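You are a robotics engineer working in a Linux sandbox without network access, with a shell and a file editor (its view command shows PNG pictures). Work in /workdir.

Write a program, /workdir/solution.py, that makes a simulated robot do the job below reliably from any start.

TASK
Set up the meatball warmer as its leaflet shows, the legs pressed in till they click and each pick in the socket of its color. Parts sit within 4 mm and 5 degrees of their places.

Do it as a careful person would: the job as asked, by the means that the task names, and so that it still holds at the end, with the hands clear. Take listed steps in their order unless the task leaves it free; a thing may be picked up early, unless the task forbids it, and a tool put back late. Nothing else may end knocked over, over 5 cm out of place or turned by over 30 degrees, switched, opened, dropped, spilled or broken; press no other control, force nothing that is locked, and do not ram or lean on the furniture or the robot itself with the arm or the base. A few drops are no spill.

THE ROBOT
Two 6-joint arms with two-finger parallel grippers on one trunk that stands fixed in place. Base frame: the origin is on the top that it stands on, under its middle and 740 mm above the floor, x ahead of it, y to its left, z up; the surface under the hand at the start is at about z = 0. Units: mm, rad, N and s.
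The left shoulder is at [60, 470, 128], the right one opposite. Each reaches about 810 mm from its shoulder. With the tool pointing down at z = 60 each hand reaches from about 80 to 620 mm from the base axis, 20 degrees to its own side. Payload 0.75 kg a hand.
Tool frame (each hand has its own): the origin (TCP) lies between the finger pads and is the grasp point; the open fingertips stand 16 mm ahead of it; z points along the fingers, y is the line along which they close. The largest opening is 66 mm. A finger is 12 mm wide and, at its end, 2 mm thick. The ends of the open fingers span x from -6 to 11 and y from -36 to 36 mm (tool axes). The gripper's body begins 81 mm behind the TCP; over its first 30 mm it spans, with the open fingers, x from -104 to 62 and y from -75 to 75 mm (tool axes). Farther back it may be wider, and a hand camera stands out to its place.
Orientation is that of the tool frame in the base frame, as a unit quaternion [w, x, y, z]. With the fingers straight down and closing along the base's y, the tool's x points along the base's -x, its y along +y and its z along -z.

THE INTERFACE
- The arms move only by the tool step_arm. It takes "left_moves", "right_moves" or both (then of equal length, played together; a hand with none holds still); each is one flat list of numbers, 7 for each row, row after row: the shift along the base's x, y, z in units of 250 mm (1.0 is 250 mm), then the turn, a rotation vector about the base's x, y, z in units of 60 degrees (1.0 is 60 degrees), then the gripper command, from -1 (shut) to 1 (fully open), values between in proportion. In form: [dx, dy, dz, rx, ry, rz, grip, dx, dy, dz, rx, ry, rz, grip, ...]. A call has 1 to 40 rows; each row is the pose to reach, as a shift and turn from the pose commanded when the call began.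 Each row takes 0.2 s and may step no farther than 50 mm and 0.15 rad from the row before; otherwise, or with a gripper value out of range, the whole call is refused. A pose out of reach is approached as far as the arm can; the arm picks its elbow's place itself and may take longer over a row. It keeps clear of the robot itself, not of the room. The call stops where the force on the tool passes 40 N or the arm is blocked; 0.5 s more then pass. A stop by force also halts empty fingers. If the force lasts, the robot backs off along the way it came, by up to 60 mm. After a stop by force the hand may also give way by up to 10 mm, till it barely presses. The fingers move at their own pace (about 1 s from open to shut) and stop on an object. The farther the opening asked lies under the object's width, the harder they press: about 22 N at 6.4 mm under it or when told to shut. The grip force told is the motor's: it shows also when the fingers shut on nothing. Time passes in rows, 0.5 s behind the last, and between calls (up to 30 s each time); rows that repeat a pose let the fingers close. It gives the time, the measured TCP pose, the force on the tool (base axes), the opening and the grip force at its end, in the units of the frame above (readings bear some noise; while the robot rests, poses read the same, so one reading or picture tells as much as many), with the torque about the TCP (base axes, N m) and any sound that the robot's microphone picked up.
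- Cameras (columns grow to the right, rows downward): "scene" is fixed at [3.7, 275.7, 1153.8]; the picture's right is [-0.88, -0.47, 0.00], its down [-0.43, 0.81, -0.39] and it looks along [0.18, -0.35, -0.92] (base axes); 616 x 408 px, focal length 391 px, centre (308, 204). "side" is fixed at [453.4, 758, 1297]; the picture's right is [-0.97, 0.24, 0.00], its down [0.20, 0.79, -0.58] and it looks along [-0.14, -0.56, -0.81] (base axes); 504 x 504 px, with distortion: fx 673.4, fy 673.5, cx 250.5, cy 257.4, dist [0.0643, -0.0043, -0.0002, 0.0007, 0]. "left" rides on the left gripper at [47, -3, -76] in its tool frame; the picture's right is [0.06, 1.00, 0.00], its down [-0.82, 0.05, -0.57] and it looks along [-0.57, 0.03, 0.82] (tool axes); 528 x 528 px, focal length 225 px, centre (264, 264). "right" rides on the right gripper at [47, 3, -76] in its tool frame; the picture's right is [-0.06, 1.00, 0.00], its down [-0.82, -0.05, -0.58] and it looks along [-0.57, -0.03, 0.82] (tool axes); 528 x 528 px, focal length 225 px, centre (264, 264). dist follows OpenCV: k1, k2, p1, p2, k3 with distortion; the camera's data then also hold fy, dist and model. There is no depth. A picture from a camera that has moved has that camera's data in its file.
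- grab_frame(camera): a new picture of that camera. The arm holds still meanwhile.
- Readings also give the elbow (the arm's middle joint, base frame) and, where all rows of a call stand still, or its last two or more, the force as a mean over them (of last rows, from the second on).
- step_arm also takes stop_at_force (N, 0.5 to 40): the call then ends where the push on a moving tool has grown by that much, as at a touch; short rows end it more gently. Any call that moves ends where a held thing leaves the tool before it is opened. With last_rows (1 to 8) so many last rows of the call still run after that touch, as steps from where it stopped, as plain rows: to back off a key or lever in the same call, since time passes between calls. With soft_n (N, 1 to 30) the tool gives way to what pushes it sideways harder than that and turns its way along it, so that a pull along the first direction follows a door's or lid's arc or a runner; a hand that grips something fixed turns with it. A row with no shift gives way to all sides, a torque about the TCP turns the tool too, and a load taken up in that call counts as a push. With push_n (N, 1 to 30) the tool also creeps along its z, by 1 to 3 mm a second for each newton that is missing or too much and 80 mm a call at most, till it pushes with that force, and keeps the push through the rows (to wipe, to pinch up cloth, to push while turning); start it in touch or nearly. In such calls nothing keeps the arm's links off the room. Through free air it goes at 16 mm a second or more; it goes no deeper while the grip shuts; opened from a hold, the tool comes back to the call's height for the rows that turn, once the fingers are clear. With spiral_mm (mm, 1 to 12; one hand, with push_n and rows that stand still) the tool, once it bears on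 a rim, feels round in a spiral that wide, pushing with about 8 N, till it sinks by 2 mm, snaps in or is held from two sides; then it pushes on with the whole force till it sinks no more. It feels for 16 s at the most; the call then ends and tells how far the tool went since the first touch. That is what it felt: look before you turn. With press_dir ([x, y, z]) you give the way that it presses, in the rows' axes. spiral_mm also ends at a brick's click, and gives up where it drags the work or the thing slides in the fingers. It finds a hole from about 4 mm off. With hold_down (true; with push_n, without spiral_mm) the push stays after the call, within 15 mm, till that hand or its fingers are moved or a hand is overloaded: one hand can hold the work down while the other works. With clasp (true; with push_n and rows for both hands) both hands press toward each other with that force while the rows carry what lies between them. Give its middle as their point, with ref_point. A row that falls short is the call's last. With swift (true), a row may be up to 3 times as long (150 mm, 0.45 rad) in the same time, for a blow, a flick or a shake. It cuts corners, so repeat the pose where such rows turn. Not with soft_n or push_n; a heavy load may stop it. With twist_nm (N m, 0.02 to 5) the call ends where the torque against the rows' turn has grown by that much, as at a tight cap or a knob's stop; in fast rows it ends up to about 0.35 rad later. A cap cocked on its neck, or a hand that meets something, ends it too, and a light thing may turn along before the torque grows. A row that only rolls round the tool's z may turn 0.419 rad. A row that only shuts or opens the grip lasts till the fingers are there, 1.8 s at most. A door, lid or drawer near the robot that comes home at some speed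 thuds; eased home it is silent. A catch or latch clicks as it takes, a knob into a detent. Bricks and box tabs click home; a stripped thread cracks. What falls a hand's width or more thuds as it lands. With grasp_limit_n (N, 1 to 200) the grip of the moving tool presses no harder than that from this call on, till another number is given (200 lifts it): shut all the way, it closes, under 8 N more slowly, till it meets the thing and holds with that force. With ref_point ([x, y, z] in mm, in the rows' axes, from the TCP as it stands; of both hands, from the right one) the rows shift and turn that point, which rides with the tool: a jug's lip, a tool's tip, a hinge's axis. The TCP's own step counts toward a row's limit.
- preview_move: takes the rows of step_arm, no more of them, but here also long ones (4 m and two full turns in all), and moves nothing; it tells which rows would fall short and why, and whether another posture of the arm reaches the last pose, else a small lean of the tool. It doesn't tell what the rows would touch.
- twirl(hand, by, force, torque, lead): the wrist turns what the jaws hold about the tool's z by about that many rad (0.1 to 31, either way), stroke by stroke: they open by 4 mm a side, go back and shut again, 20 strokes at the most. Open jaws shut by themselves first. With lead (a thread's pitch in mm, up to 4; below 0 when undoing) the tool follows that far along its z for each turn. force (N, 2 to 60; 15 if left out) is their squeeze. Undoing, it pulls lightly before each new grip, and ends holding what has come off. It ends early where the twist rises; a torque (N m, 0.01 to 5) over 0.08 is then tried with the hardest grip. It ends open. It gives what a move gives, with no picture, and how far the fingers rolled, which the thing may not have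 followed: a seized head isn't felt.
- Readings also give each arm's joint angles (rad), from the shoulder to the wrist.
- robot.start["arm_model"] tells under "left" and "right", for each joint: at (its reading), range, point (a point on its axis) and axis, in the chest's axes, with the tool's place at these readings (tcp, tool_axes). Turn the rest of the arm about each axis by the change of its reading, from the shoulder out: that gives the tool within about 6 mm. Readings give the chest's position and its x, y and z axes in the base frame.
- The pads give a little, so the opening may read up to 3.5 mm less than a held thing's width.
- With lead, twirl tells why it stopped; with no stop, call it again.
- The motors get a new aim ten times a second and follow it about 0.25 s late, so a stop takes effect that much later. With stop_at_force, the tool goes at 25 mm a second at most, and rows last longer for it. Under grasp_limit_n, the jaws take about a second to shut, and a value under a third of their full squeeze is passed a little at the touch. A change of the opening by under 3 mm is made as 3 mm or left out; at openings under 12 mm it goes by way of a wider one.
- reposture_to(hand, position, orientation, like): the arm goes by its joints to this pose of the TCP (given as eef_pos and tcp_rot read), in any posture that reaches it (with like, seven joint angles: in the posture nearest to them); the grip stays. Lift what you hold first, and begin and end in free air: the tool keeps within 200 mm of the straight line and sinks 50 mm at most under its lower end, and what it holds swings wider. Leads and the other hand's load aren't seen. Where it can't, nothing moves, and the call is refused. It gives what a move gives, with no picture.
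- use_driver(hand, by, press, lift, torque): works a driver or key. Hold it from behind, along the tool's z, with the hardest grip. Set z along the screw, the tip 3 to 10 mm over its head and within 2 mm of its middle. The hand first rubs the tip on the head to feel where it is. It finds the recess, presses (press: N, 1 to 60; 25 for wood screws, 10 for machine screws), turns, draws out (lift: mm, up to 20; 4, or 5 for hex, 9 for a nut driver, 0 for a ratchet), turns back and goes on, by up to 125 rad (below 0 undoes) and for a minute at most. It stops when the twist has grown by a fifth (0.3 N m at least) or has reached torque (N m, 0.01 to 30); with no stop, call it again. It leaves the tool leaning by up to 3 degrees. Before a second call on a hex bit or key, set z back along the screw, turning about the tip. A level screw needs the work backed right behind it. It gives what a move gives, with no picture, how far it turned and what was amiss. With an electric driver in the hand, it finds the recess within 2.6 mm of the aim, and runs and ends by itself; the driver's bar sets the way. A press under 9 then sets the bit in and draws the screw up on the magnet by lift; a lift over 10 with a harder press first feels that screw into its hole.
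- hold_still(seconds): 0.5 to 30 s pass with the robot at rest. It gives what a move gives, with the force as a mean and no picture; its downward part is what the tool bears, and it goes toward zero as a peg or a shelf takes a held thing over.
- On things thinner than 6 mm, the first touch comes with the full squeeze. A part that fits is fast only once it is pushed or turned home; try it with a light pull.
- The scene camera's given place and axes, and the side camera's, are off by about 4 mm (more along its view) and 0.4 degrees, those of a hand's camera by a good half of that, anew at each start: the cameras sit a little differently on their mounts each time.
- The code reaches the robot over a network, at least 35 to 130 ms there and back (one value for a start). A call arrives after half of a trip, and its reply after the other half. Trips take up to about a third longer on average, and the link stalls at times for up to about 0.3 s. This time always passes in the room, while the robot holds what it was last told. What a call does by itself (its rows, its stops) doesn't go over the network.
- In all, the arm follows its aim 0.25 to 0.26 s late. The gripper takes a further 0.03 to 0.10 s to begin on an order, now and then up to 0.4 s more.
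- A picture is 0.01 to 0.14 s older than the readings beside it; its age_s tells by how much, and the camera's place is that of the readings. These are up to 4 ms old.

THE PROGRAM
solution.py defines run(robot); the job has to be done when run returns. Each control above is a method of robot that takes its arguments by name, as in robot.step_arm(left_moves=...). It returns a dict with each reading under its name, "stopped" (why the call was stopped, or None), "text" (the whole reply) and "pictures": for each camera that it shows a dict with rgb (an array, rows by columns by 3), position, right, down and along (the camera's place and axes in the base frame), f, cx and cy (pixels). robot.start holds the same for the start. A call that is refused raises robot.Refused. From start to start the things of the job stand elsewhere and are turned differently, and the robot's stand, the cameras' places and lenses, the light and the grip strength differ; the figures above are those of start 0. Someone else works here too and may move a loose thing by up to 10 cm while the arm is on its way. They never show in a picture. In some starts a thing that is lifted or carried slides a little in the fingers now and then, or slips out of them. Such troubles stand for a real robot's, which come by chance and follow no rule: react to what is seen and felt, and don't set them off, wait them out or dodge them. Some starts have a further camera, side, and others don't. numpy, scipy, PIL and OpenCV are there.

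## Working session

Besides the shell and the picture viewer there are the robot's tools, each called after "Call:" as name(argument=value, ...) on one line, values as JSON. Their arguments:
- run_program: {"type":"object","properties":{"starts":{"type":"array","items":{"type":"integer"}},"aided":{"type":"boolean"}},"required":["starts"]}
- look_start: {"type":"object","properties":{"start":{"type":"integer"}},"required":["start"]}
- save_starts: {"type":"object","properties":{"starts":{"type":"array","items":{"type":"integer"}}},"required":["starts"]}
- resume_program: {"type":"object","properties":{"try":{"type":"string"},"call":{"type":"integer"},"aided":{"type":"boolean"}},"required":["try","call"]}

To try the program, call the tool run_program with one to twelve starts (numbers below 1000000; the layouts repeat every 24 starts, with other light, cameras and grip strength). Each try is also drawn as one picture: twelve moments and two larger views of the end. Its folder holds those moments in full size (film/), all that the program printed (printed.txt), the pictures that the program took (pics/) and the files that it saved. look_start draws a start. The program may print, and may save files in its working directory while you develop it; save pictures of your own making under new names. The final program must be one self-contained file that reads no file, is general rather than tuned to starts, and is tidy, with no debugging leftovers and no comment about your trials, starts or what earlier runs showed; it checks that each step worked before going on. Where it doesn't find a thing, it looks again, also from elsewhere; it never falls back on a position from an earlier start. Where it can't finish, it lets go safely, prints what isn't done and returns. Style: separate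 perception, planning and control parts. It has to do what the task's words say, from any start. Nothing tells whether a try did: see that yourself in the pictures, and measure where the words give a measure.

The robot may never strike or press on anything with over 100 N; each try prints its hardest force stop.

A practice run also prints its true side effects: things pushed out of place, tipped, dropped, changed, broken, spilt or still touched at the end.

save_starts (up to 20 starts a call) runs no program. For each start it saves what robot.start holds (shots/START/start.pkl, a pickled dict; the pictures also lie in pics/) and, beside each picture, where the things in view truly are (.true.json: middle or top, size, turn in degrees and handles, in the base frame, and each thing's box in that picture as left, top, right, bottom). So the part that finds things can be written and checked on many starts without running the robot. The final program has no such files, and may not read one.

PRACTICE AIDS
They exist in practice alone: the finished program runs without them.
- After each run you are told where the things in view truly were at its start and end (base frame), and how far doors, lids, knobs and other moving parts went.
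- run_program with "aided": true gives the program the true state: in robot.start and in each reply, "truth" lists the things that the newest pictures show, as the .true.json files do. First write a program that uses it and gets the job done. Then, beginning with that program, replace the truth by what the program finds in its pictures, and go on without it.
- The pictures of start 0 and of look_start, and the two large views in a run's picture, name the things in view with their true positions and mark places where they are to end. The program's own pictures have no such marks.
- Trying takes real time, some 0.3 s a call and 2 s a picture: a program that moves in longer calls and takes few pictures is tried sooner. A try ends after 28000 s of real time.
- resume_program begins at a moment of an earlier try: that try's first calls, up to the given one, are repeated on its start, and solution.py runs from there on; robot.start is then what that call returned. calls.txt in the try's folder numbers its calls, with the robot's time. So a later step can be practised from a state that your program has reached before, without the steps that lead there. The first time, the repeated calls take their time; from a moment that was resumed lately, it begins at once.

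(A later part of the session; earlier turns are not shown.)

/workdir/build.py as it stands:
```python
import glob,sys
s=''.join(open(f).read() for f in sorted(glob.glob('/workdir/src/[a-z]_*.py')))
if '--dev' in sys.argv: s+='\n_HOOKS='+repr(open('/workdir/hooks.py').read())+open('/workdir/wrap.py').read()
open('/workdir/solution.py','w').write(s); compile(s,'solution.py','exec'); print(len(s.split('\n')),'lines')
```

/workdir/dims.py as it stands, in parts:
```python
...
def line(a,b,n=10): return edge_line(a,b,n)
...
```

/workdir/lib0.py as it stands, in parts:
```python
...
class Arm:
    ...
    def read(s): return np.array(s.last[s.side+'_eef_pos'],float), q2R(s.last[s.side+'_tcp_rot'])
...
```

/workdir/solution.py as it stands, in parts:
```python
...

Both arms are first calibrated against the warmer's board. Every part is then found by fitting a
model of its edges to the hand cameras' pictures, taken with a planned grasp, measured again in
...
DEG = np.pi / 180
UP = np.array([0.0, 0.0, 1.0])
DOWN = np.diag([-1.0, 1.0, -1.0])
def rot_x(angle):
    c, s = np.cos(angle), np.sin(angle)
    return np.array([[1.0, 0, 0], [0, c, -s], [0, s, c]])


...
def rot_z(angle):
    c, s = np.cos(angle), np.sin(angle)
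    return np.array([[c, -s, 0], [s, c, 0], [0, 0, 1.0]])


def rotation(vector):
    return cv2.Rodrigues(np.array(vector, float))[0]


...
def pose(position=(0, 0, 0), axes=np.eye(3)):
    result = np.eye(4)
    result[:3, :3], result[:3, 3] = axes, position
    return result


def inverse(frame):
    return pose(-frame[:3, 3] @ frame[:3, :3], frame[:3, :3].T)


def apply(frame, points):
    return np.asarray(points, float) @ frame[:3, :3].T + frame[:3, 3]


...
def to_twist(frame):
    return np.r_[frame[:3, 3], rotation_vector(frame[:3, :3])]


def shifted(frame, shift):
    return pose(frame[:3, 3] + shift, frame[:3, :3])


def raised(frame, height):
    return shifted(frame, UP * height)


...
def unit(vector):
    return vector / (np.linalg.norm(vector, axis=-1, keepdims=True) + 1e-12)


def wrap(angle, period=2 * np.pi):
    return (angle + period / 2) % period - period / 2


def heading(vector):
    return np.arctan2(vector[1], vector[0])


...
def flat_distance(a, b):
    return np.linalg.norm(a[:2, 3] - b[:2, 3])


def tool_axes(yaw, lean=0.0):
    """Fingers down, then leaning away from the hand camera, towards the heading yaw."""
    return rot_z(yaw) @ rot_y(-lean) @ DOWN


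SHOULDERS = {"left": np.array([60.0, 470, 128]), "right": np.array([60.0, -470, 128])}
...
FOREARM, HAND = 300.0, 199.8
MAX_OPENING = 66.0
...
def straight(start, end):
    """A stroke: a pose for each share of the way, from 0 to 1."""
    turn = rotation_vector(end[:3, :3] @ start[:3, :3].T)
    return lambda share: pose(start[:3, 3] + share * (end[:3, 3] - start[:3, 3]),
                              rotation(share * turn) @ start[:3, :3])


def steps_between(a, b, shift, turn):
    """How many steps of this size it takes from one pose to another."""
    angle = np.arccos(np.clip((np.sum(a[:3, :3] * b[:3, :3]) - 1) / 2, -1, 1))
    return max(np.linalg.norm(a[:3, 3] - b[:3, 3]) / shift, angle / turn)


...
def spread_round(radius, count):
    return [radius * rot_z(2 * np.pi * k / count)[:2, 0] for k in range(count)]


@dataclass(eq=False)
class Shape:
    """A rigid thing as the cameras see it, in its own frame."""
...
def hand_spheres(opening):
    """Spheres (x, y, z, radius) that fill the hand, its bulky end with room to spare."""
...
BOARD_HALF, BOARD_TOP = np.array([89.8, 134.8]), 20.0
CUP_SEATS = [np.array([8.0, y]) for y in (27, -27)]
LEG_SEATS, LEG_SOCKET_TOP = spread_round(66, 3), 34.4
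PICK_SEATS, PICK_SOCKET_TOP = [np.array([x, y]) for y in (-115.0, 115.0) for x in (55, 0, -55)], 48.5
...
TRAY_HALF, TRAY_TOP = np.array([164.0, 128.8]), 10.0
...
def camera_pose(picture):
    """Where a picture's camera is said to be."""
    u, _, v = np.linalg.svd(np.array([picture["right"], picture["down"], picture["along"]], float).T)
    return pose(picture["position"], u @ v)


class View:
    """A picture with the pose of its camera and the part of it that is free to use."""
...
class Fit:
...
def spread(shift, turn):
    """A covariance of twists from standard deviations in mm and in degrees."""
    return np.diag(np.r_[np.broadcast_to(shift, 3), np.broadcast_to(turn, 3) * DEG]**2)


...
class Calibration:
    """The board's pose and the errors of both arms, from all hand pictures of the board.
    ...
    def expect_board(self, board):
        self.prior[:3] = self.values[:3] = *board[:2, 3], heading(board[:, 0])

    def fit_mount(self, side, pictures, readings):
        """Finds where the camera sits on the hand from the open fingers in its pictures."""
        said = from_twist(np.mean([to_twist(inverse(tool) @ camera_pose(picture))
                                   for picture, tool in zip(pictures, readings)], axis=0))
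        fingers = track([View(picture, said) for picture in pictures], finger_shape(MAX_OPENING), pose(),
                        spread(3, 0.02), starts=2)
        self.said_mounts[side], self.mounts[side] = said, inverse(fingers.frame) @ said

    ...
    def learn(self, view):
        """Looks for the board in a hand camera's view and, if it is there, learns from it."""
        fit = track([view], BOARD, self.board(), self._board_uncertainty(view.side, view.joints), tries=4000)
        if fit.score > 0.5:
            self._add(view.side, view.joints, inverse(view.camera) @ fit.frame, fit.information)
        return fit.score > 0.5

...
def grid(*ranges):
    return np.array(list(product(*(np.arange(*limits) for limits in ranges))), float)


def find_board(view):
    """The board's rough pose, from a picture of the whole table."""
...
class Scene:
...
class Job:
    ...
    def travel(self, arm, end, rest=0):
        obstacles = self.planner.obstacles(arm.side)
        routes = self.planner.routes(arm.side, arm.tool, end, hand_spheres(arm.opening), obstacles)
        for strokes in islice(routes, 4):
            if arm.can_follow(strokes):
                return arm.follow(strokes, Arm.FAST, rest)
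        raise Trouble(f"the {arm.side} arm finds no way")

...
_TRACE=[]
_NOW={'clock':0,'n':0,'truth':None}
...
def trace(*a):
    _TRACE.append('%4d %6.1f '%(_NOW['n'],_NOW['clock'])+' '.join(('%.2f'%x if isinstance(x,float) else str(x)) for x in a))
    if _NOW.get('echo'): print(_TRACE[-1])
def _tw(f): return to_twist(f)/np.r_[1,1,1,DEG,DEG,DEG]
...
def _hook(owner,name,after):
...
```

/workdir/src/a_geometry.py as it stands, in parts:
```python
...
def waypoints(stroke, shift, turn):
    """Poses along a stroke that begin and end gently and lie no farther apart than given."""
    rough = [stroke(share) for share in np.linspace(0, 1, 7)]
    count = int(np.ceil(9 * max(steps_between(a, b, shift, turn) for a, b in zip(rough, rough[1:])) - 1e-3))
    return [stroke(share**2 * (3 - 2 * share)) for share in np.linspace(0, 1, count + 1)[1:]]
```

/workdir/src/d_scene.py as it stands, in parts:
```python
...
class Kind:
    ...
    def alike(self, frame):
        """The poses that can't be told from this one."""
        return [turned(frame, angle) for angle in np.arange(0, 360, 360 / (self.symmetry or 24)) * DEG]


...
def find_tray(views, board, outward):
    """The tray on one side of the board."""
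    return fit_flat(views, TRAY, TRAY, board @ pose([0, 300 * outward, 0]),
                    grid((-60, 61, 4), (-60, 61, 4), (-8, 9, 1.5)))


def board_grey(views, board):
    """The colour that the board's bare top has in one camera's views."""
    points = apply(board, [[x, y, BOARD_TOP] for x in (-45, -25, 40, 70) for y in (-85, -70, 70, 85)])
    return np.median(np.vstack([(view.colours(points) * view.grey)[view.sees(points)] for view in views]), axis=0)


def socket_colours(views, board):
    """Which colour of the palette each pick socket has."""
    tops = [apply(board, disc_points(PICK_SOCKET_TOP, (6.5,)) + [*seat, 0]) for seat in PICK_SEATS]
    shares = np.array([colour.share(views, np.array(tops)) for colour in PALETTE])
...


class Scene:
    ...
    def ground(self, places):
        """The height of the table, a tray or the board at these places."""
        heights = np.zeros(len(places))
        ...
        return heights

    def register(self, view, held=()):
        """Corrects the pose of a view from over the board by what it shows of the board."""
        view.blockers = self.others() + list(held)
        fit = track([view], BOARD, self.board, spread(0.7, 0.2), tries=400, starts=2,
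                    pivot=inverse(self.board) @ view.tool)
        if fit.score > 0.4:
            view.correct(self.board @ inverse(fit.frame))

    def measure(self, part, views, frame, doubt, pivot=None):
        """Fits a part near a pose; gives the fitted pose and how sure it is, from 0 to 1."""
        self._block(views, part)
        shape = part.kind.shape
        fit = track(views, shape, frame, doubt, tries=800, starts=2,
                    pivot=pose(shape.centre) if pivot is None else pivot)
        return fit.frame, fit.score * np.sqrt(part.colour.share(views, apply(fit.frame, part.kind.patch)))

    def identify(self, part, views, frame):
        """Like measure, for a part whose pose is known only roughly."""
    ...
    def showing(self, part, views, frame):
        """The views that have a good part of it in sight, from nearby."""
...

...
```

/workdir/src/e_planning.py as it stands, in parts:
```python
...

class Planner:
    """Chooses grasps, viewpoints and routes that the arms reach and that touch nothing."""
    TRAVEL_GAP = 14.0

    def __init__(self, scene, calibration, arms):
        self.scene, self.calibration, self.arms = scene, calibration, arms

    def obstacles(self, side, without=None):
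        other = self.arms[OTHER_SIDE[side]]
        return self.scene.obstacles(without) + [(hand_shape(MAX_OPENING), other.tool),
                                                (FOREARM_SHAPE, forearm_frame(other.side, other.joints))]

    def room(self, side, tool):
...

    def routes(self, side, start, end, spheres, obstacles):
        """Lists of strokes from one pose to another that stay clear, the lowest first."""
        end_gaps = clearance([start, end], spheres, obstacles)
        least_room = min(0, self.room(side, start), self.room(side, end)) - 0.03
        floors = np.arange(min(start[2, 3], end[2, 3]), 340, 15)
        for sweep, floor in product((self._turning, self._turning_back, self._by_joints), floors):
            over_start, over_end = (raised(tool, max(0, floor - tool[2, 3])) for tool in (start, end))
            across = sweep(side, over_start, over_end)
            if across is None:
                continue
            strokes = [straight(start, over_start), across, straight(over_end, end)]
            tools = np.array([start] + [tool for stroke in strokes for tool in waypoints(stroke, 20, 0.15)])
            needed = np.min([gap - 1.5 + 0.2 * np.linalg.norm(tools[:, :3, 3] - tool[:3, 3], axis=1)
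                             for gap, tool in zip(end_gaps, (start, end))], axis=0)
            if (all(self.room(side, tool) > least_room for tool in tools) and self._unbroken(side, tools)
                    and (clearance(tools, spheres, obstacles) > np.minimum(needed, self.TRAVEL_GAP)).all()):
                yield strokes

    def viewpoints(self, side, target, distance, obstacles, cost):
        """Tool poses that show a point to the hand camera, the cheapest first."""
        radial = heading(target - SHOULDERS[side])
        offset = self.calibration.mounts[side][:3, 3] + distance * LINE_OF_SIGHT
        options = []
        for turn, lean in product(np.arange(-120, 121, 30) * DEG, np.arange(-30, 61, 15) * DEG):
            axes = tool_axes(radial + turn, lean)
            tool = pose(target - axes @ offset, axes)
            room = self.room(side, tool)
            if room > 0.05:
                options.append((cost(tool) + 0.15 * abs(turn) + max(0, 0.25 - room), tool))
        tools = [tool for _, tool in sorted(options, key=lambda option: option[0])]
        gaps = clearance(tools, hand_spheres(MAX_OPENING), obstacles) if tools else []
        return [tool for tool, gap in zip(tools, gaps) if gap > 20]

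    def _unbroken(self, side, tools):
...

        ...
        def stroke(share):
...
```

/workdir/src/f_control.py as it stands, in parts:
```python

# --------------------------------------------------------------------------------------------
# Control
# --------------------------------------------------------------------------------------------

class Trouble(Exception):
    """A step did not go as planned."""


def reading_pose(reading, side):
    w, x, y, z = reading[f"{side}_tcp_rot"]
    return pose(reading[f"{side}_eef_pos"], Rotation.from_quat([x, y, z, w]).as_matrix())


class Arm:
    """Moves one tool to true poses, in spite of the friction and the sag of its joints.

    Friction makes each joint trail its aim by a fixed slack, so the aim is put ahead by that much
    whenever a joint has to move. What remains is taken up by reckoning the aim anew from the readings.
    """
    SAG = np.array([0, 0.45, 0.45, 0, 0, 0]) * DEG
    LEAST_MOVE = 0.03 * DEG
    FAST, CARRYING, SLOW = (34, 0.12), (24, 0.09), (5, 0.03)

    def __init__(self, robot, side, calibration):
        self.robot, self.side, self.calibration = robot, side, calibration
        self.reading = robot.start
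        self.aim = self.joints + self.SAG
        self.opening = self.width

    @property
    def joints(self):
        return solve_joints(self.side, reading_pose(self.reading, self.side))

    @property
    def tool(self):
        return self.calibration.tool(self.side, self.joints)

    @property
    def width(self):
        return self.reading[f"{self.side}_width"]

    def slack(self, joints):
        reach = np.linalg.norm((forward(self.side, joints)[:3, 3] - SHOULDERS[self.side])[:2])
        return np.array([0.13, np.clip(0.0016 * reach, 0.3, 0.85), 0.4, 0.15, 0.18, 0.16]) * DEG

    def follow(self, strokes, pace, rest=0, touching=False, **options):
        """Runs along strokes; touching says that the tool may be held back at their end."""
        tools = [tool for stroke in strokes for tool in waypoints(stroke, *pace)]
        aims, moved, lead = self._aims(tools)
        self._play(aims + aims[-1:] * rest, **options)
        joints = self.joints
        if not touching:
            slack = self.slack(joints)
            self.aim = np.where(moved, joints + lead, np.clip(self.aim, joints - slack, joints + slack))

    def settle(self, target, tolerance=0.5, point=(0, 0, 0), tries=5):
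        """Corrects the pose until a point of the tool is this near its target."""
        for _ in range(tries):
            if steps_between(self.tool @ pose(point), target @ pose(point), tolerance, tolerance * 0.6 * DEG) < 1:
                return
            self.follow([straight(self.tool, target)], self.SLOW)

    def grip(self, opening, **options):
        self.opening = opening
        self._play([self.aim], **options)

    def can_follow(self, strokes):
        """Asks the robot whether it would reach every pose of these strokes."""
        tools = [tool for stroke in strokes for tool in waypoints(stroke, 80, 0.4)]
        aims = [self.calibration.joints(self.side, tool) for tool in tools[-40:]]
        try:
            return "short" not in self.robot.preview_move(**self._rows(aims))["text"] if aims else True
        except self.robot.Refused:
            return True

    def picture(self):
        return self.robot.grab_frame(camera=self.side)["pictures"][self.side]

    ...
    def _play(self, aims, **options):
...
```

```bash
cd /workdir; python3 - <<'E'
s=open('src/e_planning.py').read()
head='''

# --------------------------------------------------------------------------------------------
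# Planning
# --------------------------------------------------------------------------------------------

SIDES = ("left", "right")
OTHER_SIDE = {"left": "right", "right": "left"}
OUTWARD = {"left": 1, "right": -1}
FOREARM_SHAPE = Shape(tubes=[(0, 0, 0, 40, -30, FOREARM)])
LINE_OF_SIGHT = unit(np.array([-0.09, 0, 1]))    # through the middle of a hand camera's free field
FAR = 40.0


@dataclass(eq=False)
class Grasp:
    tool: np.ndarray     # in the part's frame
    width: float
    hover: float         # how far the hand comes down onto it
    cost: float = 0.0
    margin: float = 6.0  # between the part and each finger on the way down

    @property
    def opening(self):
        return self.width + 2 * self.margin


def pinch(middle, lowest, lean, radius=0.0, yaw=0.0):
    """A tool pose whose pads centre on a height and whose tips reach down to another.

    The fingers close along a line through the part's axis, on a spot at this radius from it.
    """
    depth = (middle - lowest - 5 * abs(np.sin(lean * DEG))) / np.cos(lean * DEG)
    return (pose(axes=rot_z(yaw * DEG)) @ pose([0, radius, middle], tool_axes(0, lean * DEG))
            @ pose([0.085 * depth - 3.6, 0, depth - 16.2]))


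def rim_grasps(middle, lowest, radius, yaws, width, hover, leans):
    return [Grasp(pinch(middle, lowest, lean, radius * side, yaw + 90 * side), width, hover, abs(lean - 10) / 60)
            for side, yaw, lean in product((-1, 1), yaws, leans)]


GRASPS = {
    CUPS: [Grasp(pinch(10.5, 6, lean), 45.6, 26, abs(lean - 5) / 40 + (6 - margin) / 6, margin)
           for lean in (-25, -12, 0, 12, 25) for margin in (6, 3.5)],
    TEA_LIGHTS: [Grasp(pinch(16.5, 11.5, lean), 37.8, 26, abs(lean - 5) / 40 + (6 - margin) / 6, margin)
                 for lean in (-25, -12, 0, 12, 25) for margin in (6, 3.5)],
    LEGS: [Grasp(pinch(48, 36, lean), 14.8, 50, abs(lean - 12) / 30) for lean in (0, 12, 24)],
    RINGS: rim_grasps(5.5, 1.8, 51.3, (30, 45, 60, 75, 90), 17.8, 28, (-10, 0, 10, 20, 30)),
    POTS: rim_grasps(58, 45, 56.4, (45, 60, 75, 90, 105, 120, 135), 2.8, 42, (-10, 0, 10, 20, 30)),
    LIDS: [Grasp(pinch(36, 27, lean), 27.6, 34, abs(lean - 25) / 60) for lean in (10, 25, 40)],
    PICKS: [Grasp(pose([0, 0, 89], tool_axes(0, lean * DEG)) @ pose([-3.4, 0, -14.6]), 11.5, 30, abs(lean - 60) / 60)
            for lean in (50, 60, 70)],
}


@dataclass
class Seat:
    """Where a part is to be set down."""
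    frame: np.ndarray
    depth: float = 0.0      # how far it sinks in from where it first meets the seat
    clicks: bool = False
    final: bool = True

    def error(self, kind, frame):
        """How far a pose is off, as the largest share of what is allowed."""
        nearest = min(kind.alike(self.frame), key=lambda option: np.linalg.norm(option - frame))
        turn = np.arccos(min(1, frame[:3, 2] @ nearest[:3, 2]))
        if kind.symmetry and kind is not PICKS:
            turn = np.linalg.norm(to_twist(inverse(nearest) @ frame)[3:])
        shift = apply(frame, kind.shape.centre) - apply(nearest, kind.shape.centre)
        return max(np.hypot(*shift[:2]) / 3.2, abs(shift[2]) / 2, turn / (4 * DEG))


def way_up(tool):
    """The direction nearest to up in which the fingers slide past what lies between them."""
    return unit(UP - tool[2, 1] * tool[:3, 1])


def gaps_to(tools, spheres, obstacles):
    """The gap between spheres that ride on the tool and each obstacle, at each tool pose."""
    tools = np.array(tools)
    points = (spheres[:, :3] @ tools[:, :3, :3].transpose(0, 2, 1) + tools[:, None, :3, 3]).reshape(-1, 3)
    radii = np.tile(spheres[:, 3], len(tools))
    gaps = np.full((len(obstacles), len(points)), FAR)
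    for row, (shape, frame) in zip(gaps, obstacles):
        near = np.linalg.norm(points - apply(frame, shape.centre), axis=1) < shape.radius + radii + FAR
        if near.any():
            row[near] = np.minimum(shape.distance(apply(inverse(frame), points[near])) - radii[near], FAR)
    return gaps.reshape(len(obstacles), len(tools), -1).min(2)


def clearance(tools, spheres, obstacles):
    return gaps_to(tools, spheres, obstacles).min(0)


'''
s=head+s[s.index('class Planner:'):]
s=s.replace('''    def routes(self''','''    def handholds(self, side, part, frame, grasp):
        """The ways to have a grasp on a part at a pose, as (cost, the part's pose), the cheapest first."""
        options, tools = [], []
        for option in part.kind.alike(frame):
            tool = option @ grasp.tool
            way = [shifted(tool, way_up(tool) * grasp.hover * share) for share in (0, 0.3, 1)]
            room = min(self.room(side, way[0]), self.room(side, way[-1])) if tool[2, 2] < -0.2 else 0
            if room > 0.03:
                turn = wrap(heading(-tool[:3, 0]) - heading(tool[:3, 3] - SHOULDERS[side]))
                options.append((3 * max(0, 0.3 - room) + 0.12 * abs(turn), option))
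                tools += way
        if not options:
            return []
        gaps = gaps_to(tools, hand_spheres(grasp.opening), self.scene.obstacles(part))
        gaps = gaps.reshape(len(gaps), -1, 3).min(2).T
        return sorted(((cost + (1.5 / (gap + 0.5)).sum(), option) for (cost, option), gap in zip(options, gaps)
                       if gap.min() > 0.3), key=lambda option: option[0])

    def moves(self, side, part, start, end):
        """The ways for one arm to take a part from one pose to another, as (cost, grasp, the part's pose)."""
        moves = []
        for grasp in GRASPS[part.kind]:
            takes = self.handholds(side, part, start, grasp)
            puts = self.handholds(side, part, end, grasp) if takes else []
            moves += [(grasp.cost + cost + puts[0][0], grasp, frame) for cost, frame in takes[:2] if puts]
        return sorted(moves, key=lambda move: move[0])

    def plan(self, part, seat):
        """An arm, its ways to move a part, and where to: the seat, or a place to take it anew from."""
        direct = [(moves, side) for side in SIDES if (moves := self.moves(side, part, part.frame, seat.frame))]
        if direct:
            moves, side = min(direct, key=lambda option: option[0][0][0])
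            if moves[0][0] < self.AWKWARD:
                return side, moves, seat
        detours = []
        for first, second in product(SIDES, SIDES):
            takes = [grasp for grasp in GRASPS[part.kind] if self.handholds(first, part, part.frame, grasp)]
            puts = [grasp for grasp in GRASPS[part.kind] if self.handholds(second, part, seat.frame, grasp)]
            for frame in self._stopovers(part, (first, takes), (second, puts)) if takes and puts else []:
                there = self.moves(first, part, part.frame, frame)
                onward = self.moves(second, part, frame, seat.frame) if there else []
                if onward:
                    detours.append((there[0][0] + onward[0][0], first, there, Seat(frame, final=False)))
        if detours:
            return min(detours, key=lambda detour: detour[0])[1:]
        if direct:
            return side, moves, seat
        raise Trouble(f"no grasp takes the {part} to its place")

    def free_rests(self, part):
        """Poses in which a part could lie on the table or a tray, clear of everything else."""
        shape, obstacles = part.kind.shape, self.scene.obstacles(part)
        for rest, place in product(part.kind.rests, grid((160, 500, 30), (-420, 421, 30))):
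            for angle in np.arange(0, 360, 360 if abs(rest[2, 2]) > 0.9 else 30) * DEG:
                frame = pose(axes=rot_z(angle)) @ rest
                frame = shifted(frame, [*(place - apply(frame, shape.centre)[:2]), 0])
                outline = apply(frame, shape.skin)
                heights = self.scene.ground(np.vstack([outline[:, :2] + step for step in spread_round(8, 4)]))
                if heights.max() == heights.min() < BOARD_TOP:
                    yield raised(frame, heights[0])

    def _stopovers(self, part, *hands, count=25):
        """Free rests where each of the hands has room for one of its grasps."""
        def room(frame):
            return min(max(self.room(side, tool) if tool[2, 2] < -0.3 else -1 for grasp in grasps[::2]
                           for tool in (option @ grasp.tool for option in part.kind.alike(frame)))
                       for side, grasps in hands)
        rests = sorted(((room(frame), frame) for frame in self.free_rests(part)), key=lambda rest: -rest[0])
        others = self.scene.others(part)
        skin = np.c_[part.kind.shape.skin, np.zeros(len(part.kind.shape.skin))]
        return list(islice((frame for room, frame in rests if room > 0.03
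                            and clearance([frame], skin, others)[0] > 20), count))

    def routes(self''').replace("    TRAVEL_GAP = 14.0\n","    TRAVEL_GAP = 14.0\n    AWKWARD = 12.0\n").replace("        shape, obstacles = part.kind.shape, self.scene.obstacles(part)\n","        shape = part.kind.shape\n")
s=s.replace('''@dataclass(eq=False)
class Grasp:''','''class Trouble(Exception):
    """A step did not go as planned."""


@dataclass(eq=False)
class Grasp:''')
open('src/e_planning.py','w').write(s)

s=open('src/f_control.py').read()
s=s.replace('''class Trouble(Exception):
    """A step did not go as planned."""


''','')
s=s.replace("LEAST_MOVE = 0.03 * DEG","LEAST_MOVE = 0.04 * DEG")
s=s.replace("return np.array([0.13, np.clip(0.0016 * reach, 0.3, 0.85), 0.4, 0.15, 0.18, 0.16]) * DEG","return np.array([0.12, np.clip(0.0014 * reach, 0.3, 0.75), 0.36, 0.13, 0.15, 0.14]) * DEG")
a=s.index("        joints = self.joints\n        if not touching:"); b=s.index("    def grip(")
s=s[:a]+'''        if not touching:
            joints, slack = self.joints, self.slack(self.joints)
            reckoned = np.where(moved, joints + lead, np.clip(self.aim, joints - slack, joints + slack))
            self.aim = self.aim + (1 if len(aims) > 5 else 0.7) * (reckoned - self.aim)

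    def go(self, tool, **options):
        self.follow([straight(self.tool, tool)], self.SLOW, **options)

    def home_in(self, target, way, point, tolerance):
        """Comes down a line to a pose in shrinking steps, till a point of the tool is near enough to the line."""
        height = (self.tool[:3, 3] - target[:3, 3]) @ way
        if height > 12:
            self.go(shifted(target, way * 8))
        for height in (4, 2.4, 1.4, 0.6, 0, -0.4):
            self.go(shifted(target, way * height))
            miss = apply(self.tool, point) - apply(target, point)
            if height < 3 and np.linalg.norm(np.cross(miss, way)) < tolerance:
                return

    def relax(self):
        """Ends any push of the tool on what it touches."""
        self._play([self.joints])

'''+s[b:]
open('src/f_control.py','w').write(s)
E
cat > src/g_job.py <<'E'


# --------------------------------------------------------------------------------------------
# The job
# --------------------------------------------------------------------------------------------

PADS = pose([3, 0, 10])      # in the tool's frame


@dataclass
class Load:
    """A part in the fingers."""
    part: Part
    grasp: Grasp
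    frame: np.ndarray        # in the tool's frame


class Job:
    ATTEMPTS = 6

    def __init__(self, robot):
        self.robot = robot
        self.calibration = Calibration({side: inverse(reading_pose(robot.start, side))
                                        @ camera_pose(robot.start["pictures"][side]) for side in SIDES})
        self.arms = {side: Arm(robot, side, self.calibration) for side in SIDES}
        self.scene = Scene(self.calibration)
        self.planner = Planner(self.scene, self.calibration, self.arms)
        self.arm = self.arms["left"]      # the one at work; the other is parked
        self.load = None
        self.greys = {side: np.ones(3) for side in SIDES}
        self.sockets = {}

    # ---- getting about

    def travel(self, ends, rest=1):
        """Goes to the first of these tool poses that there is a way to, and tells which."""
        arm, load = self.arm, self.load
        spheres = hand_spheres(arm.width)
        if load:
            skin = apply(load.frame, load.part.kind.shape.skin)
            spheres = np.r_[spheres, np.c_[skin, np.zeros(len(skin))]]
        obstacles = self.planner.obstacles(arm.side)
        for index, end in enumerate(ends[:6]):
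            for strokes in islice(self.planner.routes(arm.side, arm.tool, end, spheres, obstacles), 3):
                if arm.can_follow(strokes):
                    arm.follow(strokes, Arm.CARRYING if load else Arm.FAST, rest)
                    return index
        raise Trouble(f"the {arm.side} arm finds no way")

    def park(self):
        self.travel([pose([290, 440 * OUTWARD[self.arm.side], 230], DOWN)], rest=0)

    def use(self, side):
        if side != self.arm.side:
            self.park()
            self.arm = self.arms[side]

    # ---- looking

    def look(self):
        arm = self.arm
        view = self.calibration.view(arm.side, arm.picture(), arm.width)
        view.grey = self.greys[arm.side]
        if flat_distance(view.tool, self.scene.board) < 200:
            held = [(self.load.part.kind.shape, view.tool @ self.load.frame)] if self.load else []
            self.scene.register(view, held)
        return view

    def face(self, target, distance, yaw, lean):
        """Shows a point to the hand camera, as nearly as can be from this direction."""
        wanted = tool_axes(heading(target - SHOULDERS[self.arm.side]) + yaw * DEG, lean * DEG)
        self.travel(self.planner.viewpoints(self.arm.side, target, distance, self.planner.obstacles(self.arm.side),
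                                            lambda tool: 3 * np.linalg.norm(tool[:3, :3] - wanted)))

    def calibrate(self):
        arm, pictures, readings = self.arm, [], []
        for distance, yaw, lean in ((290, 0, 15), (220, -60, 0), (200, -60, 40), (240, 0, 55), (190, 0, 20),
                                    (260, 60, 40), (200, 80, 10)):
            self.face(apply(self.scene.board, [0, 20 * OUTWARD[arm.side], 20]), distance, yaw, lean)
            pictures.append(arm.picture())
            readings.append(reading_pose(arm.reading, arm.side))
        self.calibration.fit_mount(arm.side, pictures, readings)
        found = sum(self.calibration.learn(self.calibration.view(arm.side, picture, arm.width))
                    for picture in pictures)
        if found < 4:
            raise Trouble(f"the {arm.side} camera does not find the board")
        views = [self.calibration.view(arm.side, picture, arm.width) for picture in pictures]
        self.greys[arm.side] = board_grey(views, self.scene.board)
        for view in views:
            view.grey = self.greys[arm.side]
        return views

    def survey(self):
        """Views of the arm's side of the table."""
        outward, views = OUTWARD[self.arm.side], []
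        for x, y, yaw in ((420, 230, -30), (280, 220, -30), (150, 260, 0), (140, 340, -30), (210, 460, 0),
                          (300, 430, 0), (430, 430, 0)):
            self.face(np.array([x, y * outward, 10]), 290, -yaw * outward, 5)
            views.append(self.look())
        return views

    def inspect(self, target, distance):
        """Two views of a point from different sides."""
        views = []
        for yaw in (-40, 40):
            self.face(target, distance, yaw, 25)
            views.append(self.look())
        return views

    def find(self, parts, views, places=Scene.PLACES):
        for part in parts:
            frame, merit = self.scene.search(part, views, places)
            part.frame = frame if merit > Scene.LEAST_MERIT else None

    def prepare(self):
        board = find_board(View(self.robot.start["pictures"]["scene"]))
        self.calibration.expect_board(board.frame)
        self.arm = self.arms["right"]
        board_views, views = [], {}
        for side in SIDES:
            self.use(side)
            board_views += self.calibrate()
        self.sockets = socket_colours(board_views, self.scene.board)
        for side in SIDES:
            self.use(side)
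            views[side] = self.survey()
        self.scene.trays = [find_tray(views[side], self.scene.board, OUTWARD[side]).frame for side in SIDES]
        for side in SIDES:
            self.find([part for part in self.scene.parts if (part.kind in (POTS, LIDS, RINGS)) == (side == "left")],
                      views[side])

    def locate(self, part):
        """Measures a part from nearby, and searches for it if it is not where it was."""
        if part.frame is None:
            raise Trouble(f"the {part} is not found")
        centre = part.centre
        if np.linalg.norm(centre - SHOULDERS[self.arm.side]) > 650:
            self.use(OTHER_SIDE[self.arm.side])
        if self.arm.opening < MAX_OPENING:
            self.arm.grip(MAX_OPENING)
        views = self.inspect(centre, 135 + part.kind.shape.radius)
        frame, merit = self.scene.identify(part, views, part.frame)
        if merit < Scene.LEAST_MERIT + 0.1:
            views = self.inspect(centre, 290)
            self.find([part], views, centre[:2] + grid((-130, 131, 4), (-130, 131, 4)))
            raise Trouble(f"the {part} is not where it was")
        part.frame = frame
        return views

    # ---- taking and putting

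    def take(self, part, moves, views):
        """Grasps a part in the first of these ways that there is a route to, and lifts it."""
        arm = self.arm
        tools = [frame @ grasp.tool for _, grasp, frame in moves]
        _, grasp, frame = moves[self.travel([shifted(tool, way_up(tool) * move[1].hover)
                                             for tool, move in zip(tools, moves)])]
        view = self.look()
        views = [earlier for earlier in views if earlier.side == arm.side] + [view]
        seen, _ = self.scene.measure(part, views, frame, spread(1.5, 3))
        if self.scene.measure(part, [view], seen, spread(0.7, 0.7))[1] < Scene.LEAST_MERIT:
            raise Trouble(f"the {part} has been moved")
        part.frame = seen
        tool = inverse(view.correction) @ seen @ grasp.tool
        arm.grip(grasp.opening)
        arm.home_in(shifted(tool, way_up(tool) * 7), way_up(tool), PADS[:3, 3], 1.2)
        arm.go(shifted(tool, way_up(tool) * 2.5))
        arm.go(tool)
        arm.grip(0)
        if not self.grips(grasp):
            self.let_go(grasp)
            raise Trouble(f"the fingers missed the {part}")
        frame = inverse(view.correction @ arm.tool) @ seen
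        frame[1, 3] = inverse(grasp.tool)[1, 3]
        self.load, part.frame = Load(part, grasp, frame), None
        arm.go(raised(arm.tool, 20))

    def grips(self, grasp):
        return -4.5 < self.arm.width - grasp.width < 2.5 and self.arm.width > 0.3

    def let_go(self, grasp):
        arm = self.arm
        if self.load:
            self.load.part.frame, self.load = arm.tool @ self.load.frame, None
        arm.relax()
        arm.grip(grasp.opening)
        arm.go(shifted(arm.tool, way_up(arm.tool) * (grasp.hover + 15)))

    def measure_load(self):
        """Looks how the part lies in the fingers; gives the view."""
        load, view = self.load, self.look()
        fits = [self.scene.measure(load.part, [view], view.tool @ load.frame, doubt, inverse(load.frame) @ PADS)
                for doubt in (spread([0.7, 0.4, 0.7], [0.8, 1.5, 0.8]), spread([3, 0.6, 3], [2, 8, 2]))]
        frame, merit = fits[int(fits[1][1] > fits[0][1] + 0.03)]
        if merit > Scene.LEAST_MERIT:
            load.frame = inverse(view.tool) @ frame
        return view

    def put(self, seat):
        """Sets the part in the fingers down on a seat."""
        arm, load = self.arm, self.load
        part, grasp = load.part, load.grasp
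        held = Grasp(inverse(load.frame), grasp.width, grasp.hover, margin=grasp.margin)
        goals = [frame for _, frame in self.planner.handholds(arm.side, part, seat.frame, held)
                 or self.planner.handholds(arm.side, part, seat.frame, grasp)]
        goal = goals[self.travel([raised(goal, seat.depth + 16) @ inverse(load.frame) for goal in goals])]
        for _ in range(3):
            view = self.measure_load()
            seated = inverse(view.correction) @ goal @ inverse(load.frame)
            arm.home_in(raised(seated, seat.depth + 2), UP, load.frame[:3, 3], 0.6)
            if self.lower(seated, seat):
                break
            arm.go(raised(seated, seat.depth + 16))
        else:
            raise Trouble(f"the {part} does not go into its place")
        if seat.clicks:
            self.press(seated)
        self.let_go(grasp)

    def lower(self, seated, seat):
        """Sinks the part into its seat; tells whether it went in."""
        last = 4 if seat.clicks else -1.2
        for height in np.linspace(seat.depth + 2, last, int((seat.depth + 2 - last) / 6) + 2)[1:]:
            self.arm.go(raised(seated, height), touching=True)
            if self.arm.tool[2, 3] - seated[2, 3] > max(height, 0) + 2.5:
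                return False
        return True

    def press(self, seated):
        arm = self.arm
        for height in np.arange(0, -31, -3):
            arm.go(raised(seated, height), touching=True)
            if "click" in arm.reading["text"]:
                break

    # ---- the steps

    def assemble(self, part, seat):
        """Brings a part into its seat and makes sure that it is there."""
        for _ in range(self.ATTEMPTS):
            try:
                views = self.locate(part)
                if seat.error(part.kind, part.frame) < 1:
                    part.placed = True
                    return
                side, moves, target = self.planner.plan(part, seat)
                if side != self.arm.side:
                    self.use(side)
                    views = self.locate(part)
                self.take(part, moves, views)
                self.put(target)
            except Trouble as trouble:
                print(trouble)
                if self.load:
                    self.let_go(self.load.grasp)
        raise Trouble(f"the {part} is not in its place")

    def next_part(self, kind, colour=None):
        return next(part for part in self.scene.parts
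                    if part.kind is kind and not part.placed and colour in (None, part.colour))

    def seat(self, place, height, depth, clicks=False):
        return Seat(self.scene.board @ pose([*place, height]), depth, clicks)

    def place_of(self, part):
        return apply(inverse(self.scene.board), part.frame[:3, 3])[:2]

    def set_up(self):
        def fit(kind, seat, colour=None):
            part = self.next_part(kind, colour)
            self.assemble(part, seat)
            return part

        cups = [fit(CUPS, self.seat(place, BOARD_TOP, 4.3)) for place in CUP_SEATS]
        for cup in cups:
            fit(TEA_LIGHTS, self.seat(self.place_of(cup), 24.3, 9.3))
        for place in sorted(LEG_SEATS, key=lambda place: -place[1]):
            fit(LEGS, self.seat(place, 23.9, 10.5, clicks=True))
        ring = fit(RINGS, self.seat((0, 0), 86.4, 8))
        pot = fit(POTS, self.seat(self.place_of(ring), 86.4, 9))
        fit(LIDS, self.seat(self.place_of(pot), 148.4, 7))
        for colour, place in self.sockets.items():
            fit(PICKS, self.seat(place, 22, 26.5), colour)


def run(robot):
    job = Job(robot)
    try:
        job.prepare()
        job.set_up()
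    except Trouble as trouble:
        print(f"Not done: {trouble}.")
    job.park()
E
cat > hooks.py <<'E'
def _bf(job,f): 
    t=_tw(inverse(job.scene.board)@f); return t
def _tilt(f): return f[:2,2]/DEG
_hook(Arm,'home_in',lambda r,n,s,t,way,p,tol: trace('    home_in',n,apply(s.tool,p)-apply(t,p),_tw(inverse(t)@s.tool)[3:]))
_hook(Job,'calibrate',lambda r,n,s: trace('calibrated',s.arm.side,s.calibration.values[:2],s.calibration.values[s.calibration.SLICES[s.arm.side]][:6]/DEG))
_hook(Job,'travel',lambda r,n,s,e,*x,**k: r and trace('    travel option',r))
_hook(Job,'find',lambda r,n,s,P,*a: trace('found',' '.join('%s%s'%(str(p).split()[-1],None if p.frame is None else p.centre.round()) for p in P)))
_hook(Scene,'register',lambda r,n,s,v,*a: trace('      register',v.tool[:3,3]-(inverse(v.correction)@v.tool)[:3,3],_tw(v.correction)[3:]))
def _meas(r,n,s,p,V,f,*a):
    if _NOW.get('quiet'): return
    d=_tw(inverse(f)@r[0]); trace('      measure',p,len(V),'merit',float(r[1]),'moved',apply(r[0],p.kind.shape.centre)-apply(f,p.kind.shape.centre),d[3:])
_hook(Scene,'measure',_meas)
_s=Scene.search
def _search(s,p,*a):
    _NOW['quiet']=1; r=_s(s,p,*a); _NOW['quiet']=0; trace('  search',p,float(r[1])); return r
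Scene.search=_search
_hook(Job,'locate',lambda r,n,s,p: trace('LOCATED',p,s.arm.side,apply(inverse(s.scene.board),p.frame[:3,3]),'tilt',_tilt(p.frame),'yaw',float(heading((inverse(s.scene.board)@p.frame)[:,0])/DEG)))
_hook(Planner,'plan',lambda r,n,s,p,seat: trace('  plan',r[0],float(r[1][0][0]),'grasp',GRASPS[p.kind].index(r[1][0][1]),'to',r[2].frame[:3,3],r[2].frame[:3,2],'q',s.calibration.joints(r[0],r[1][0][2]@r[1][0][1].tool)))
_hook(Job,'take',lambda r,n,s,p,*a: trace('  TAKEN',p,'width',float(s.arm.width),'in hand',_tw(s.load.frame@s.load.grasp.tool)))
_hook(Job,'grips',lambda r,n,s,g: trace('    grips',r,float(s.arm.width)))
_hook(Job,'measure_load',lambda r,n,s: trace('    load',_tw(inverse(PADS)@s.load.frame@s.load.grasp.tool@PADS),'width',float(s.arm.width),'q',s.arm.joints))
_hook(Job,'lower',lambda r,n,s,t,seat: trace('    lower',r,n,apply(s.arm.tool,s.load.frame[:3,3])-apply(t,s.load.frame[:3,3]),'F',np.array(s.arm.reading[s.arm.side+'_force'])))
_hook(Job,'press',lambda r,n,s,t: trace('    press',n,s.arm.tool[:3,3]-t[:3,3],'F',np.array(s.arm.reading[s.arm.side+'_force'])))
_hook(Job,'put',lambda r,n,s,seat: trace('  PUT'))
_hook(Job,'assemble',lambda r,n,s,p,seat: trace('DONE',p,float(seat.error(p.kind,p.frame))))
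E
cat > fake.py <<'E'
"""kinematics-only stand-in robot with truth-based perception: checks that the planning code runs"""
import pickle,json,glob,sys,time,numpy as np
exec(open('/workdir/solution.py').read())
class Fake:
    class Refused(Exception): pass
    def __init__(s,k=0):
        s.start=pickle.load(open(f'/workdir/shots/{k}/start.pkl','rb')); s.T={a:reading_pose(s.start,a) for a in SIDES}; s.w={a:66 for a in SIDES}; s.t=0
        s.m={a:inverse(s.T[a])@camera_pose(s.start['pictures'][a]) for a in SIDES}; s.pics=0
        T=json.load(open(glob.glob(f'/workdir/shots/{k}/pics/*scene.true.json')[0])); s.truth=T if isinstance(T,list) else T['things']
    def reading(s):
        r=dict(stopped=None,text='clock click',clock=s.t)
        for a in SIDES:
            x,y,z,w=Rotation.from_matrix(s.T[a][:3,:3]).as_quat(); r.update({a+'_eef_pos':s.T[a][:3,3],a+'_tcp_rot':[w,x,y,z],a+'_width':s.w[a],a+'_force':[0,0,0]})
        return r
    def preview_move(s,**k): return dict(text='every row is in reach')
    def hold_still(s,**k): return s.reading()
    def step_arm(s,**k):
        for a in SIDES:
            if a+'_moves' in k:
                R=np.reshape(k[a+'_moves'],(-1,7)); assert len(R)<=40; T0=p=s.T[a]
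                for r in R:
                    T=pose(T0[:3,3]+r[:3]*250,rotation(r[3:6]*60*DEG)@T0[:3,:3]); assert steps_between(p,T,50,.15)<1; p=T
                s.T[a]=T; s.w[a]=33*(r[6]+1) or NOW.get('w',0); s.t+=.2*len(R)+.5
        return s.reading()
    def grab_frame(s,camera):
        p=dict(s.start['pictures'][camera]); s.pics+=1
        if camera in SIDES: C=s.T[camera]@s.m[camera]; p.update(position=C[:3,3],right=C[:3,0],down=C[:3,1],along=C[:3,2])
        return dict(pictures={camera:p})
NOW={}
H={'pick':62.3,'leg':35.3,'lid':21.2,'pot':34.6,'ring':4.5,'cup':6.8,'light':10.3}
def setup(k):
    F=Fake(k); left=list(F.truth)
    Calibration.learn=lambda s,v:1; Calibration.fit_mount=lambda *a:0; Scene.register=lambda *a:0
    Arm.SAG=np.zeros(6); Arm.slack=lambda s,j:np.zeros(6); Arm.LEAST_MOVE=0
    Scene.measure=lambda s,p,V,f,*a:(f,.8); Scene.identify=lambda s,p,V,f:(f,.8)
    g=globals(); g['board_grey']=lambda *a:np.ones(3); g['socket_colours']=lambda *a:dict(zip([PALETTE[i] for i in (5,1,4,3,2,0)],PICK_SEATS))
    g['find_tray']=lambda V,b,o:Fit(b@pose([14,300*o,0]),1,1,None)
    def search(s,p,V,*a):
        if not left or p.frame is not None: return p.frame,.8
        n=str(p).split()[-1]; t=next(t for t in left if t['name'].split()[-1]==n and (n!='pick' or p.colour.name in t['name'])); left.remove(t); c=np.array(t['centre'])
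        R=rot_x(90*DEG) if n=='pick' else rot_z((t['yaw']-30*(n=='ring'))*DEG)
        if t['tilt'] and n!='pick':
            d=c[:2]-(s.board@pose([14,300*np.sign(c[1]),0]))[:2,3]; e=np.abs(d)-TRAY_HALF; o=np.zeros(3); o[e.argmax()]=np.sign(d[e.argmax()]); R=rotation(np.cross(UP,o)*t['tilt']*DEG)@R
        NOW.setdefault('cover',[]).append(len(s.showing(p,V,pose(c,R)@pose([0,0,-H[n]]))))
        return pose(c,R)@pose([0,0,-H[n]]),.8
    Scene.search=search
    def grips(s,g): return True
    Job.grips=grips
    return F
if __name__=='__main__':
    tk=Job.take
    def take(s,p,m,v): NOW['w']=m[0][1].width; return tk(s,p,m,v)
    Job.take=take
    for k in map(int,sys.argv[1:]):
        _TRACE.clear(); NOW.clear(); t=time.time(); F=setup(k); _NOW['echo']=0
        import os; os.chdir('/tmp'); run(F)
        print(k,'sim',round(F.t),'pics',F.pics,'cpu',round(time.time()-t),'cover',NOW['cover'])
        for l in _TRACE:
            if any(w in l for w in ('TROUBLE','Traceback','option')) or ('plan' in l and (len(sys.argv)==2 or float(l.split()[4])>5)): print(l)
E
python3 build.py --dev; export OMP_NUM_THREADS=1 OPENBLAS_NUM_THREADS=1; timeout 550 python3 fake.py 3
```

```text
1642 lines
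the right arm finds no way
the right arm finds no way
the right arm finds no way
the right arm finds no way
the right arm finds no way
the right arm finds no way
Not done: the tea light is not in its place.
3 sim 364 pics 64 cpu 30 cover [4, 5, 3, 3, 5, 5, 5, 5, 4, 4, 6, 7, 6, 5, 7, 4]
  98   98.4   plan right 2.81 grasp 4 to [355.  -28.1  20. ] [0. 0. 1.] q [ 1.4 -0.3  2.7 -0.4  0.8  1.7]
 134  148.6   plan right 2.59 grasp 4 to [354.6 -82.1  20. ] [0. 0. 1.] q [ 0.1 -0.1  2.4  0.   0.8  0.1]
 169  191.5   plan right 2.44 grasp 4 to [355.  -28.1  24.3] [0. 0. 1.] q [0.1 0.1 2.2 0.  0.9 0.1]
 182  210.1     travel option 1
 205  237.1   plan right 2.40 grasp 4 to [354.6 -82.1  24.3] [0. 0. 1.] q [0.  0.3 1.8 0.  1.  0. ]
 216  247.6 TROUBLE in travel the right arm finds no way
 216  247.6 TROUBLE in put the right arm finds no way
 226  259.0   plan right 2.30 grasp 4 to [354.6 -82.1  24.3] [0. 0. 1.] q [ 0.   0.3  1.8 -0.   1.1  0. ]
 237  269.5 TROUBLE in travel the right arm finds no way
 237  269.5 TROUBLE in put the right arm finds no way
 247  280.9   plan right 2.29 grasp 4 to [354.6 -82.1  24.3] [0. 0. 1.] q [ 0.   0.2  1.8 -0.   1.1  0. ]
 258  291.4 TROUBLE in travel the right arm finds no way
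 258  291.4 TROUBLE in put the right arm finds no way
 268  302.8   plan right 2.29 grasp 4 to [354.6 -82.1  24.3] [0. 0. 1.] q [ 0.   0.2  1.7 -0.   1.2  0. ]
 279  313.3 TROUBLE in travel the right arm finds no way
 279  313.3 TROUBLE in put the right arm finds no way
 289  324.7   plan right 2.29 grasp 4 to [354.6 -82.1  24.3] [0. 0. 1.] q [ 0.   0.2  1.7 -0.   1.3  0. ]
 300  335.2 TROUBLE in travel the right arm finds no way
 300  335.2 TROUBLE in put the right arm finds no way
 310  346.6   plan right 2.29 grasp 4 to [354.6 -82.1  24.3] [0. 0. 1.] q [ 0.   0.2  1.6 -0.   1.3  0. ]
 321  357.1 TROUBLE in travel the right arm finds no way
 321  357.1 TROUBLE in put the right arm finds no way
 324  361.6 TROUBLE in assemble the tea light is not in its place
```

```bash
cd /workdir; python3 - <<'E'
s=open('src/e_planning.py').read()
a=s.index("    def routes(self"); b=s.index("    def viewpoints(")
s=s[:a]+'''    def routes(self, side, start, end, spheres, obstacles, floor=0):
        """Lists of strokes (up, across and down) from one pose to another that stay clear, the lowest first."""
        ends = np.array([start, end])
        end_gaps = clearance(ends, spheres, obstacles)
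        beside = clearance([raised(tool, 200) for tool in ends], spheres, obstacles)
        least_room = min(0, self.room(side, start), self.room(side, end)) - 0.03
        floors = np.arange(max(floor, ends[:, 2, 3].min()), max(340, ends[:, 2, 3].min() + 1), 12)
        for sweep, floor in product((self._turning, self._turning_back, self._by_joints), floors):
            over_start, over_end = (raised(tool, max(0, floor - tool[2, 3])) for tool in ends)
            strokes = [straight(start, over_start), sweep(side, over_start, over_end), straight(over_end, end)]
            if strokes[1] is None:
                continue
            up, across, down = ([stroke(0)] + waypoints(stroke, 20, 0.15) for stroke in strokes)
            away = np.linalg.norm(np.array(across)[:, None, :2, 3] - ends[:, :2, 3], axis=2)
            needed = np.r_[np.full(len(up), min(end_gaps[0] - 1.5, 4)),
                           np.minimum((beside - 1.5 + 0.2 * away).min(1), self.TRAVEL_GAP),
                           np.full(len(down), min(end_gaps[1] - 1.5, 4))]
            tools = up + across + down
            if (all(self.room(side, tool) > least_room for tool in tools) and self._unbroken(side, tools)
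                    and (clearance(tools, spheres, obstacles) > needed).all()):
                yield strokes

'''+s[b:]
open('src/e_planning.py','w').write(s)
E
python3 build.py --dev; export OMP_NUM_THREADS=1 OPENBLAS_NUM_THREADS=1; timeout 550 python3 fake.py 3 | cut -c1-200
```

```text
1646 lines
the right arm finds no way
the right arm finds no way
the right arm finds no way
the right arm finds no way
the right arm finds no way
the right arm finds no way
Not done: the tea light is not in its place.
3 sim 363 pics 64 cpu 30 cover [4, 5, 3, 3, 5, 5, 5, 5, 4, 4, 6, 7, 6, 5, 7, 4]
  98   98.4   plan right 2.81 grasp 4 to [355.  -28.1  20. ] [0. 0. 1.] q [ 1.4 -0.3  2.7 -0.4  0.8  1.7]
 134  148.6   plan right 2.59 grasp 4 to [354.6 -82.1  20. ] [0. 0. 1.] q [ 0.1 -0.1  2.4  0.   0.8  0.1]
 169  191.3   plan right 2.44 grasp 4 to [355.  -28.1  24.3] [0. 0. 1.] q [0.1 0.1 2.2 0.  0.9 0.1]
 182  209.9     travel option 1
 205  236.9   plan right 2.40 grasp 4 to [354.6 -82.1  24.3] [0. 0. 1.] q [0.  0.3 1.8 0.  1.  0. ]
 216  247.4 TROUBLE in travel the right arm finds no way
 216  247.4 TROUBLE in put the right arm finds no way
 226  258.8   plan right 2.30 grasp 4 to [354.6 -82.1  24.3] [0. 0. 1.] q [ 0.   0.3  1.8 -0.   1.1  0. ]
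 237  269.3 TROUBLE in travel the right arm finds no way
 237  269.3 TROUBLE in put the right arm finds no way
 247  280.7   plan right 2.29 grasp 4 to [354.6 -82.1  24.3] [0. 0. 1.] q [ 0.   0.2  1.8 -0.   1.1  0. ]
 258  291.2 TROUBLE in travel the right arm finds no way
 258  291.2 TROUBLE in put the right arm finds no way
 268  302.6   plan right 2.29 grasp 4 to [354.6 -82.1  24.3] [0. 0. 1.] q [ 0.   0.2  1.7 -0.   1.2  0. ]
 279  313.1 TROUBLE in travel the right arm finds no way
 279  313.1 TROUBLE in put the right arm finds no way
 289  324.5   plan right 2.29 grasp 4 to [354.6 -82.1  24.3] [0. 0. 1.] q [0.  0.2 1.7 0.  1.3 0. ]
 300  335.0 TROUBLE in travel the right arm finds no way
 300  335.0 TROUBLE in put the right arm finds no way
 310  346.4   plan right 2.29 grasp 4 to [354.6 -82.1  24.3] [0. 0. 1.] q [0.  0.2 1.6 0.  1.3 0. ]
 321  356.9 TROUBLE in travel the right arm finds no way
 321  356.9 TROUBLE in put the right arm finds no way
 324  361.4 TROUBLE in assemble the tea light is not in its place
```

```bash
cd /workdir; cat > tmp/dbg.py <<'E'
import sys; sys.path.insert(0,'/workdir')
exec(open('/workdir/fake.py').read().split("if __name__")[0])
tk=Job.take
def take(s,p,m,v): NOW['w']=m[0][1].width; return tk(s,p,m,v)
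Job.take=take
R=Planner.routes
def routes(s,side,start,end,sp,ob,floor=0):
    L=list(islice(R(s,side,start,end,sp,ob,floor),1))
    if not L:
        print('no route',start[:3,3],end[:3,3],s.calibration.joints(side,start),s.calibration.joints(side,end),gaps_to([start,end],sp,ob).min(0),gaps_to([start,end],sp,ob).argmin(0))
        NOW['n']=NOW.get('n',0)+1
        if NOW['n']>4: sys.exit()
    return L
Planner.routes=routes
import os; os.chdir('/tmp'); run(setup(3))
E
python3 tmp/dbg.py
```

```text
no route [ 376.2 -433.8   58.4] [356.7 -25.4  77.3] [ 0.1  0.   2.1 -0.   1.   0.1] [ 1.   0.7  1.  -0.   1.4 -0.1] [20.7 17.3] [ 7 11]
no route [ 463.2 -454.9   58.4] [356.2 -79.4  77.3] [ 0.   0.3  1.8 -0.   1.1  0. ] [ 0.9  0.5  1.3 -0.   1.3 -0.1] [20.7 17.3] [ 7 13]
no route [ 463.2 -454.9   58.4] [355.5 -79.   77.3] [ 0.   0.3  1.8 -0.   1.1  0. ] [ 0.9  0.5  1.3 -0.   1.3 -0.4] [20.7 17.3] [ 7 13]
no route [ 463.2 -454.9   58.4] [354.7 -78.9  77.3] [ 0.   0.3  1.8 -0.   1.1  0. ] [ 0.9  0.5  1.3 -0.   1.3 -0.6] [20.7 17.3] [ 7 12]
no route [ 463.2 -454.9   58.4] [356.9 -79.9  77.3] [ 0.   0.3  1.8 -0.   1.1  0. ] [0.9 0.5 1.3 0.  1.3 0.1] [20.7 17.3] [ 7 13]
```

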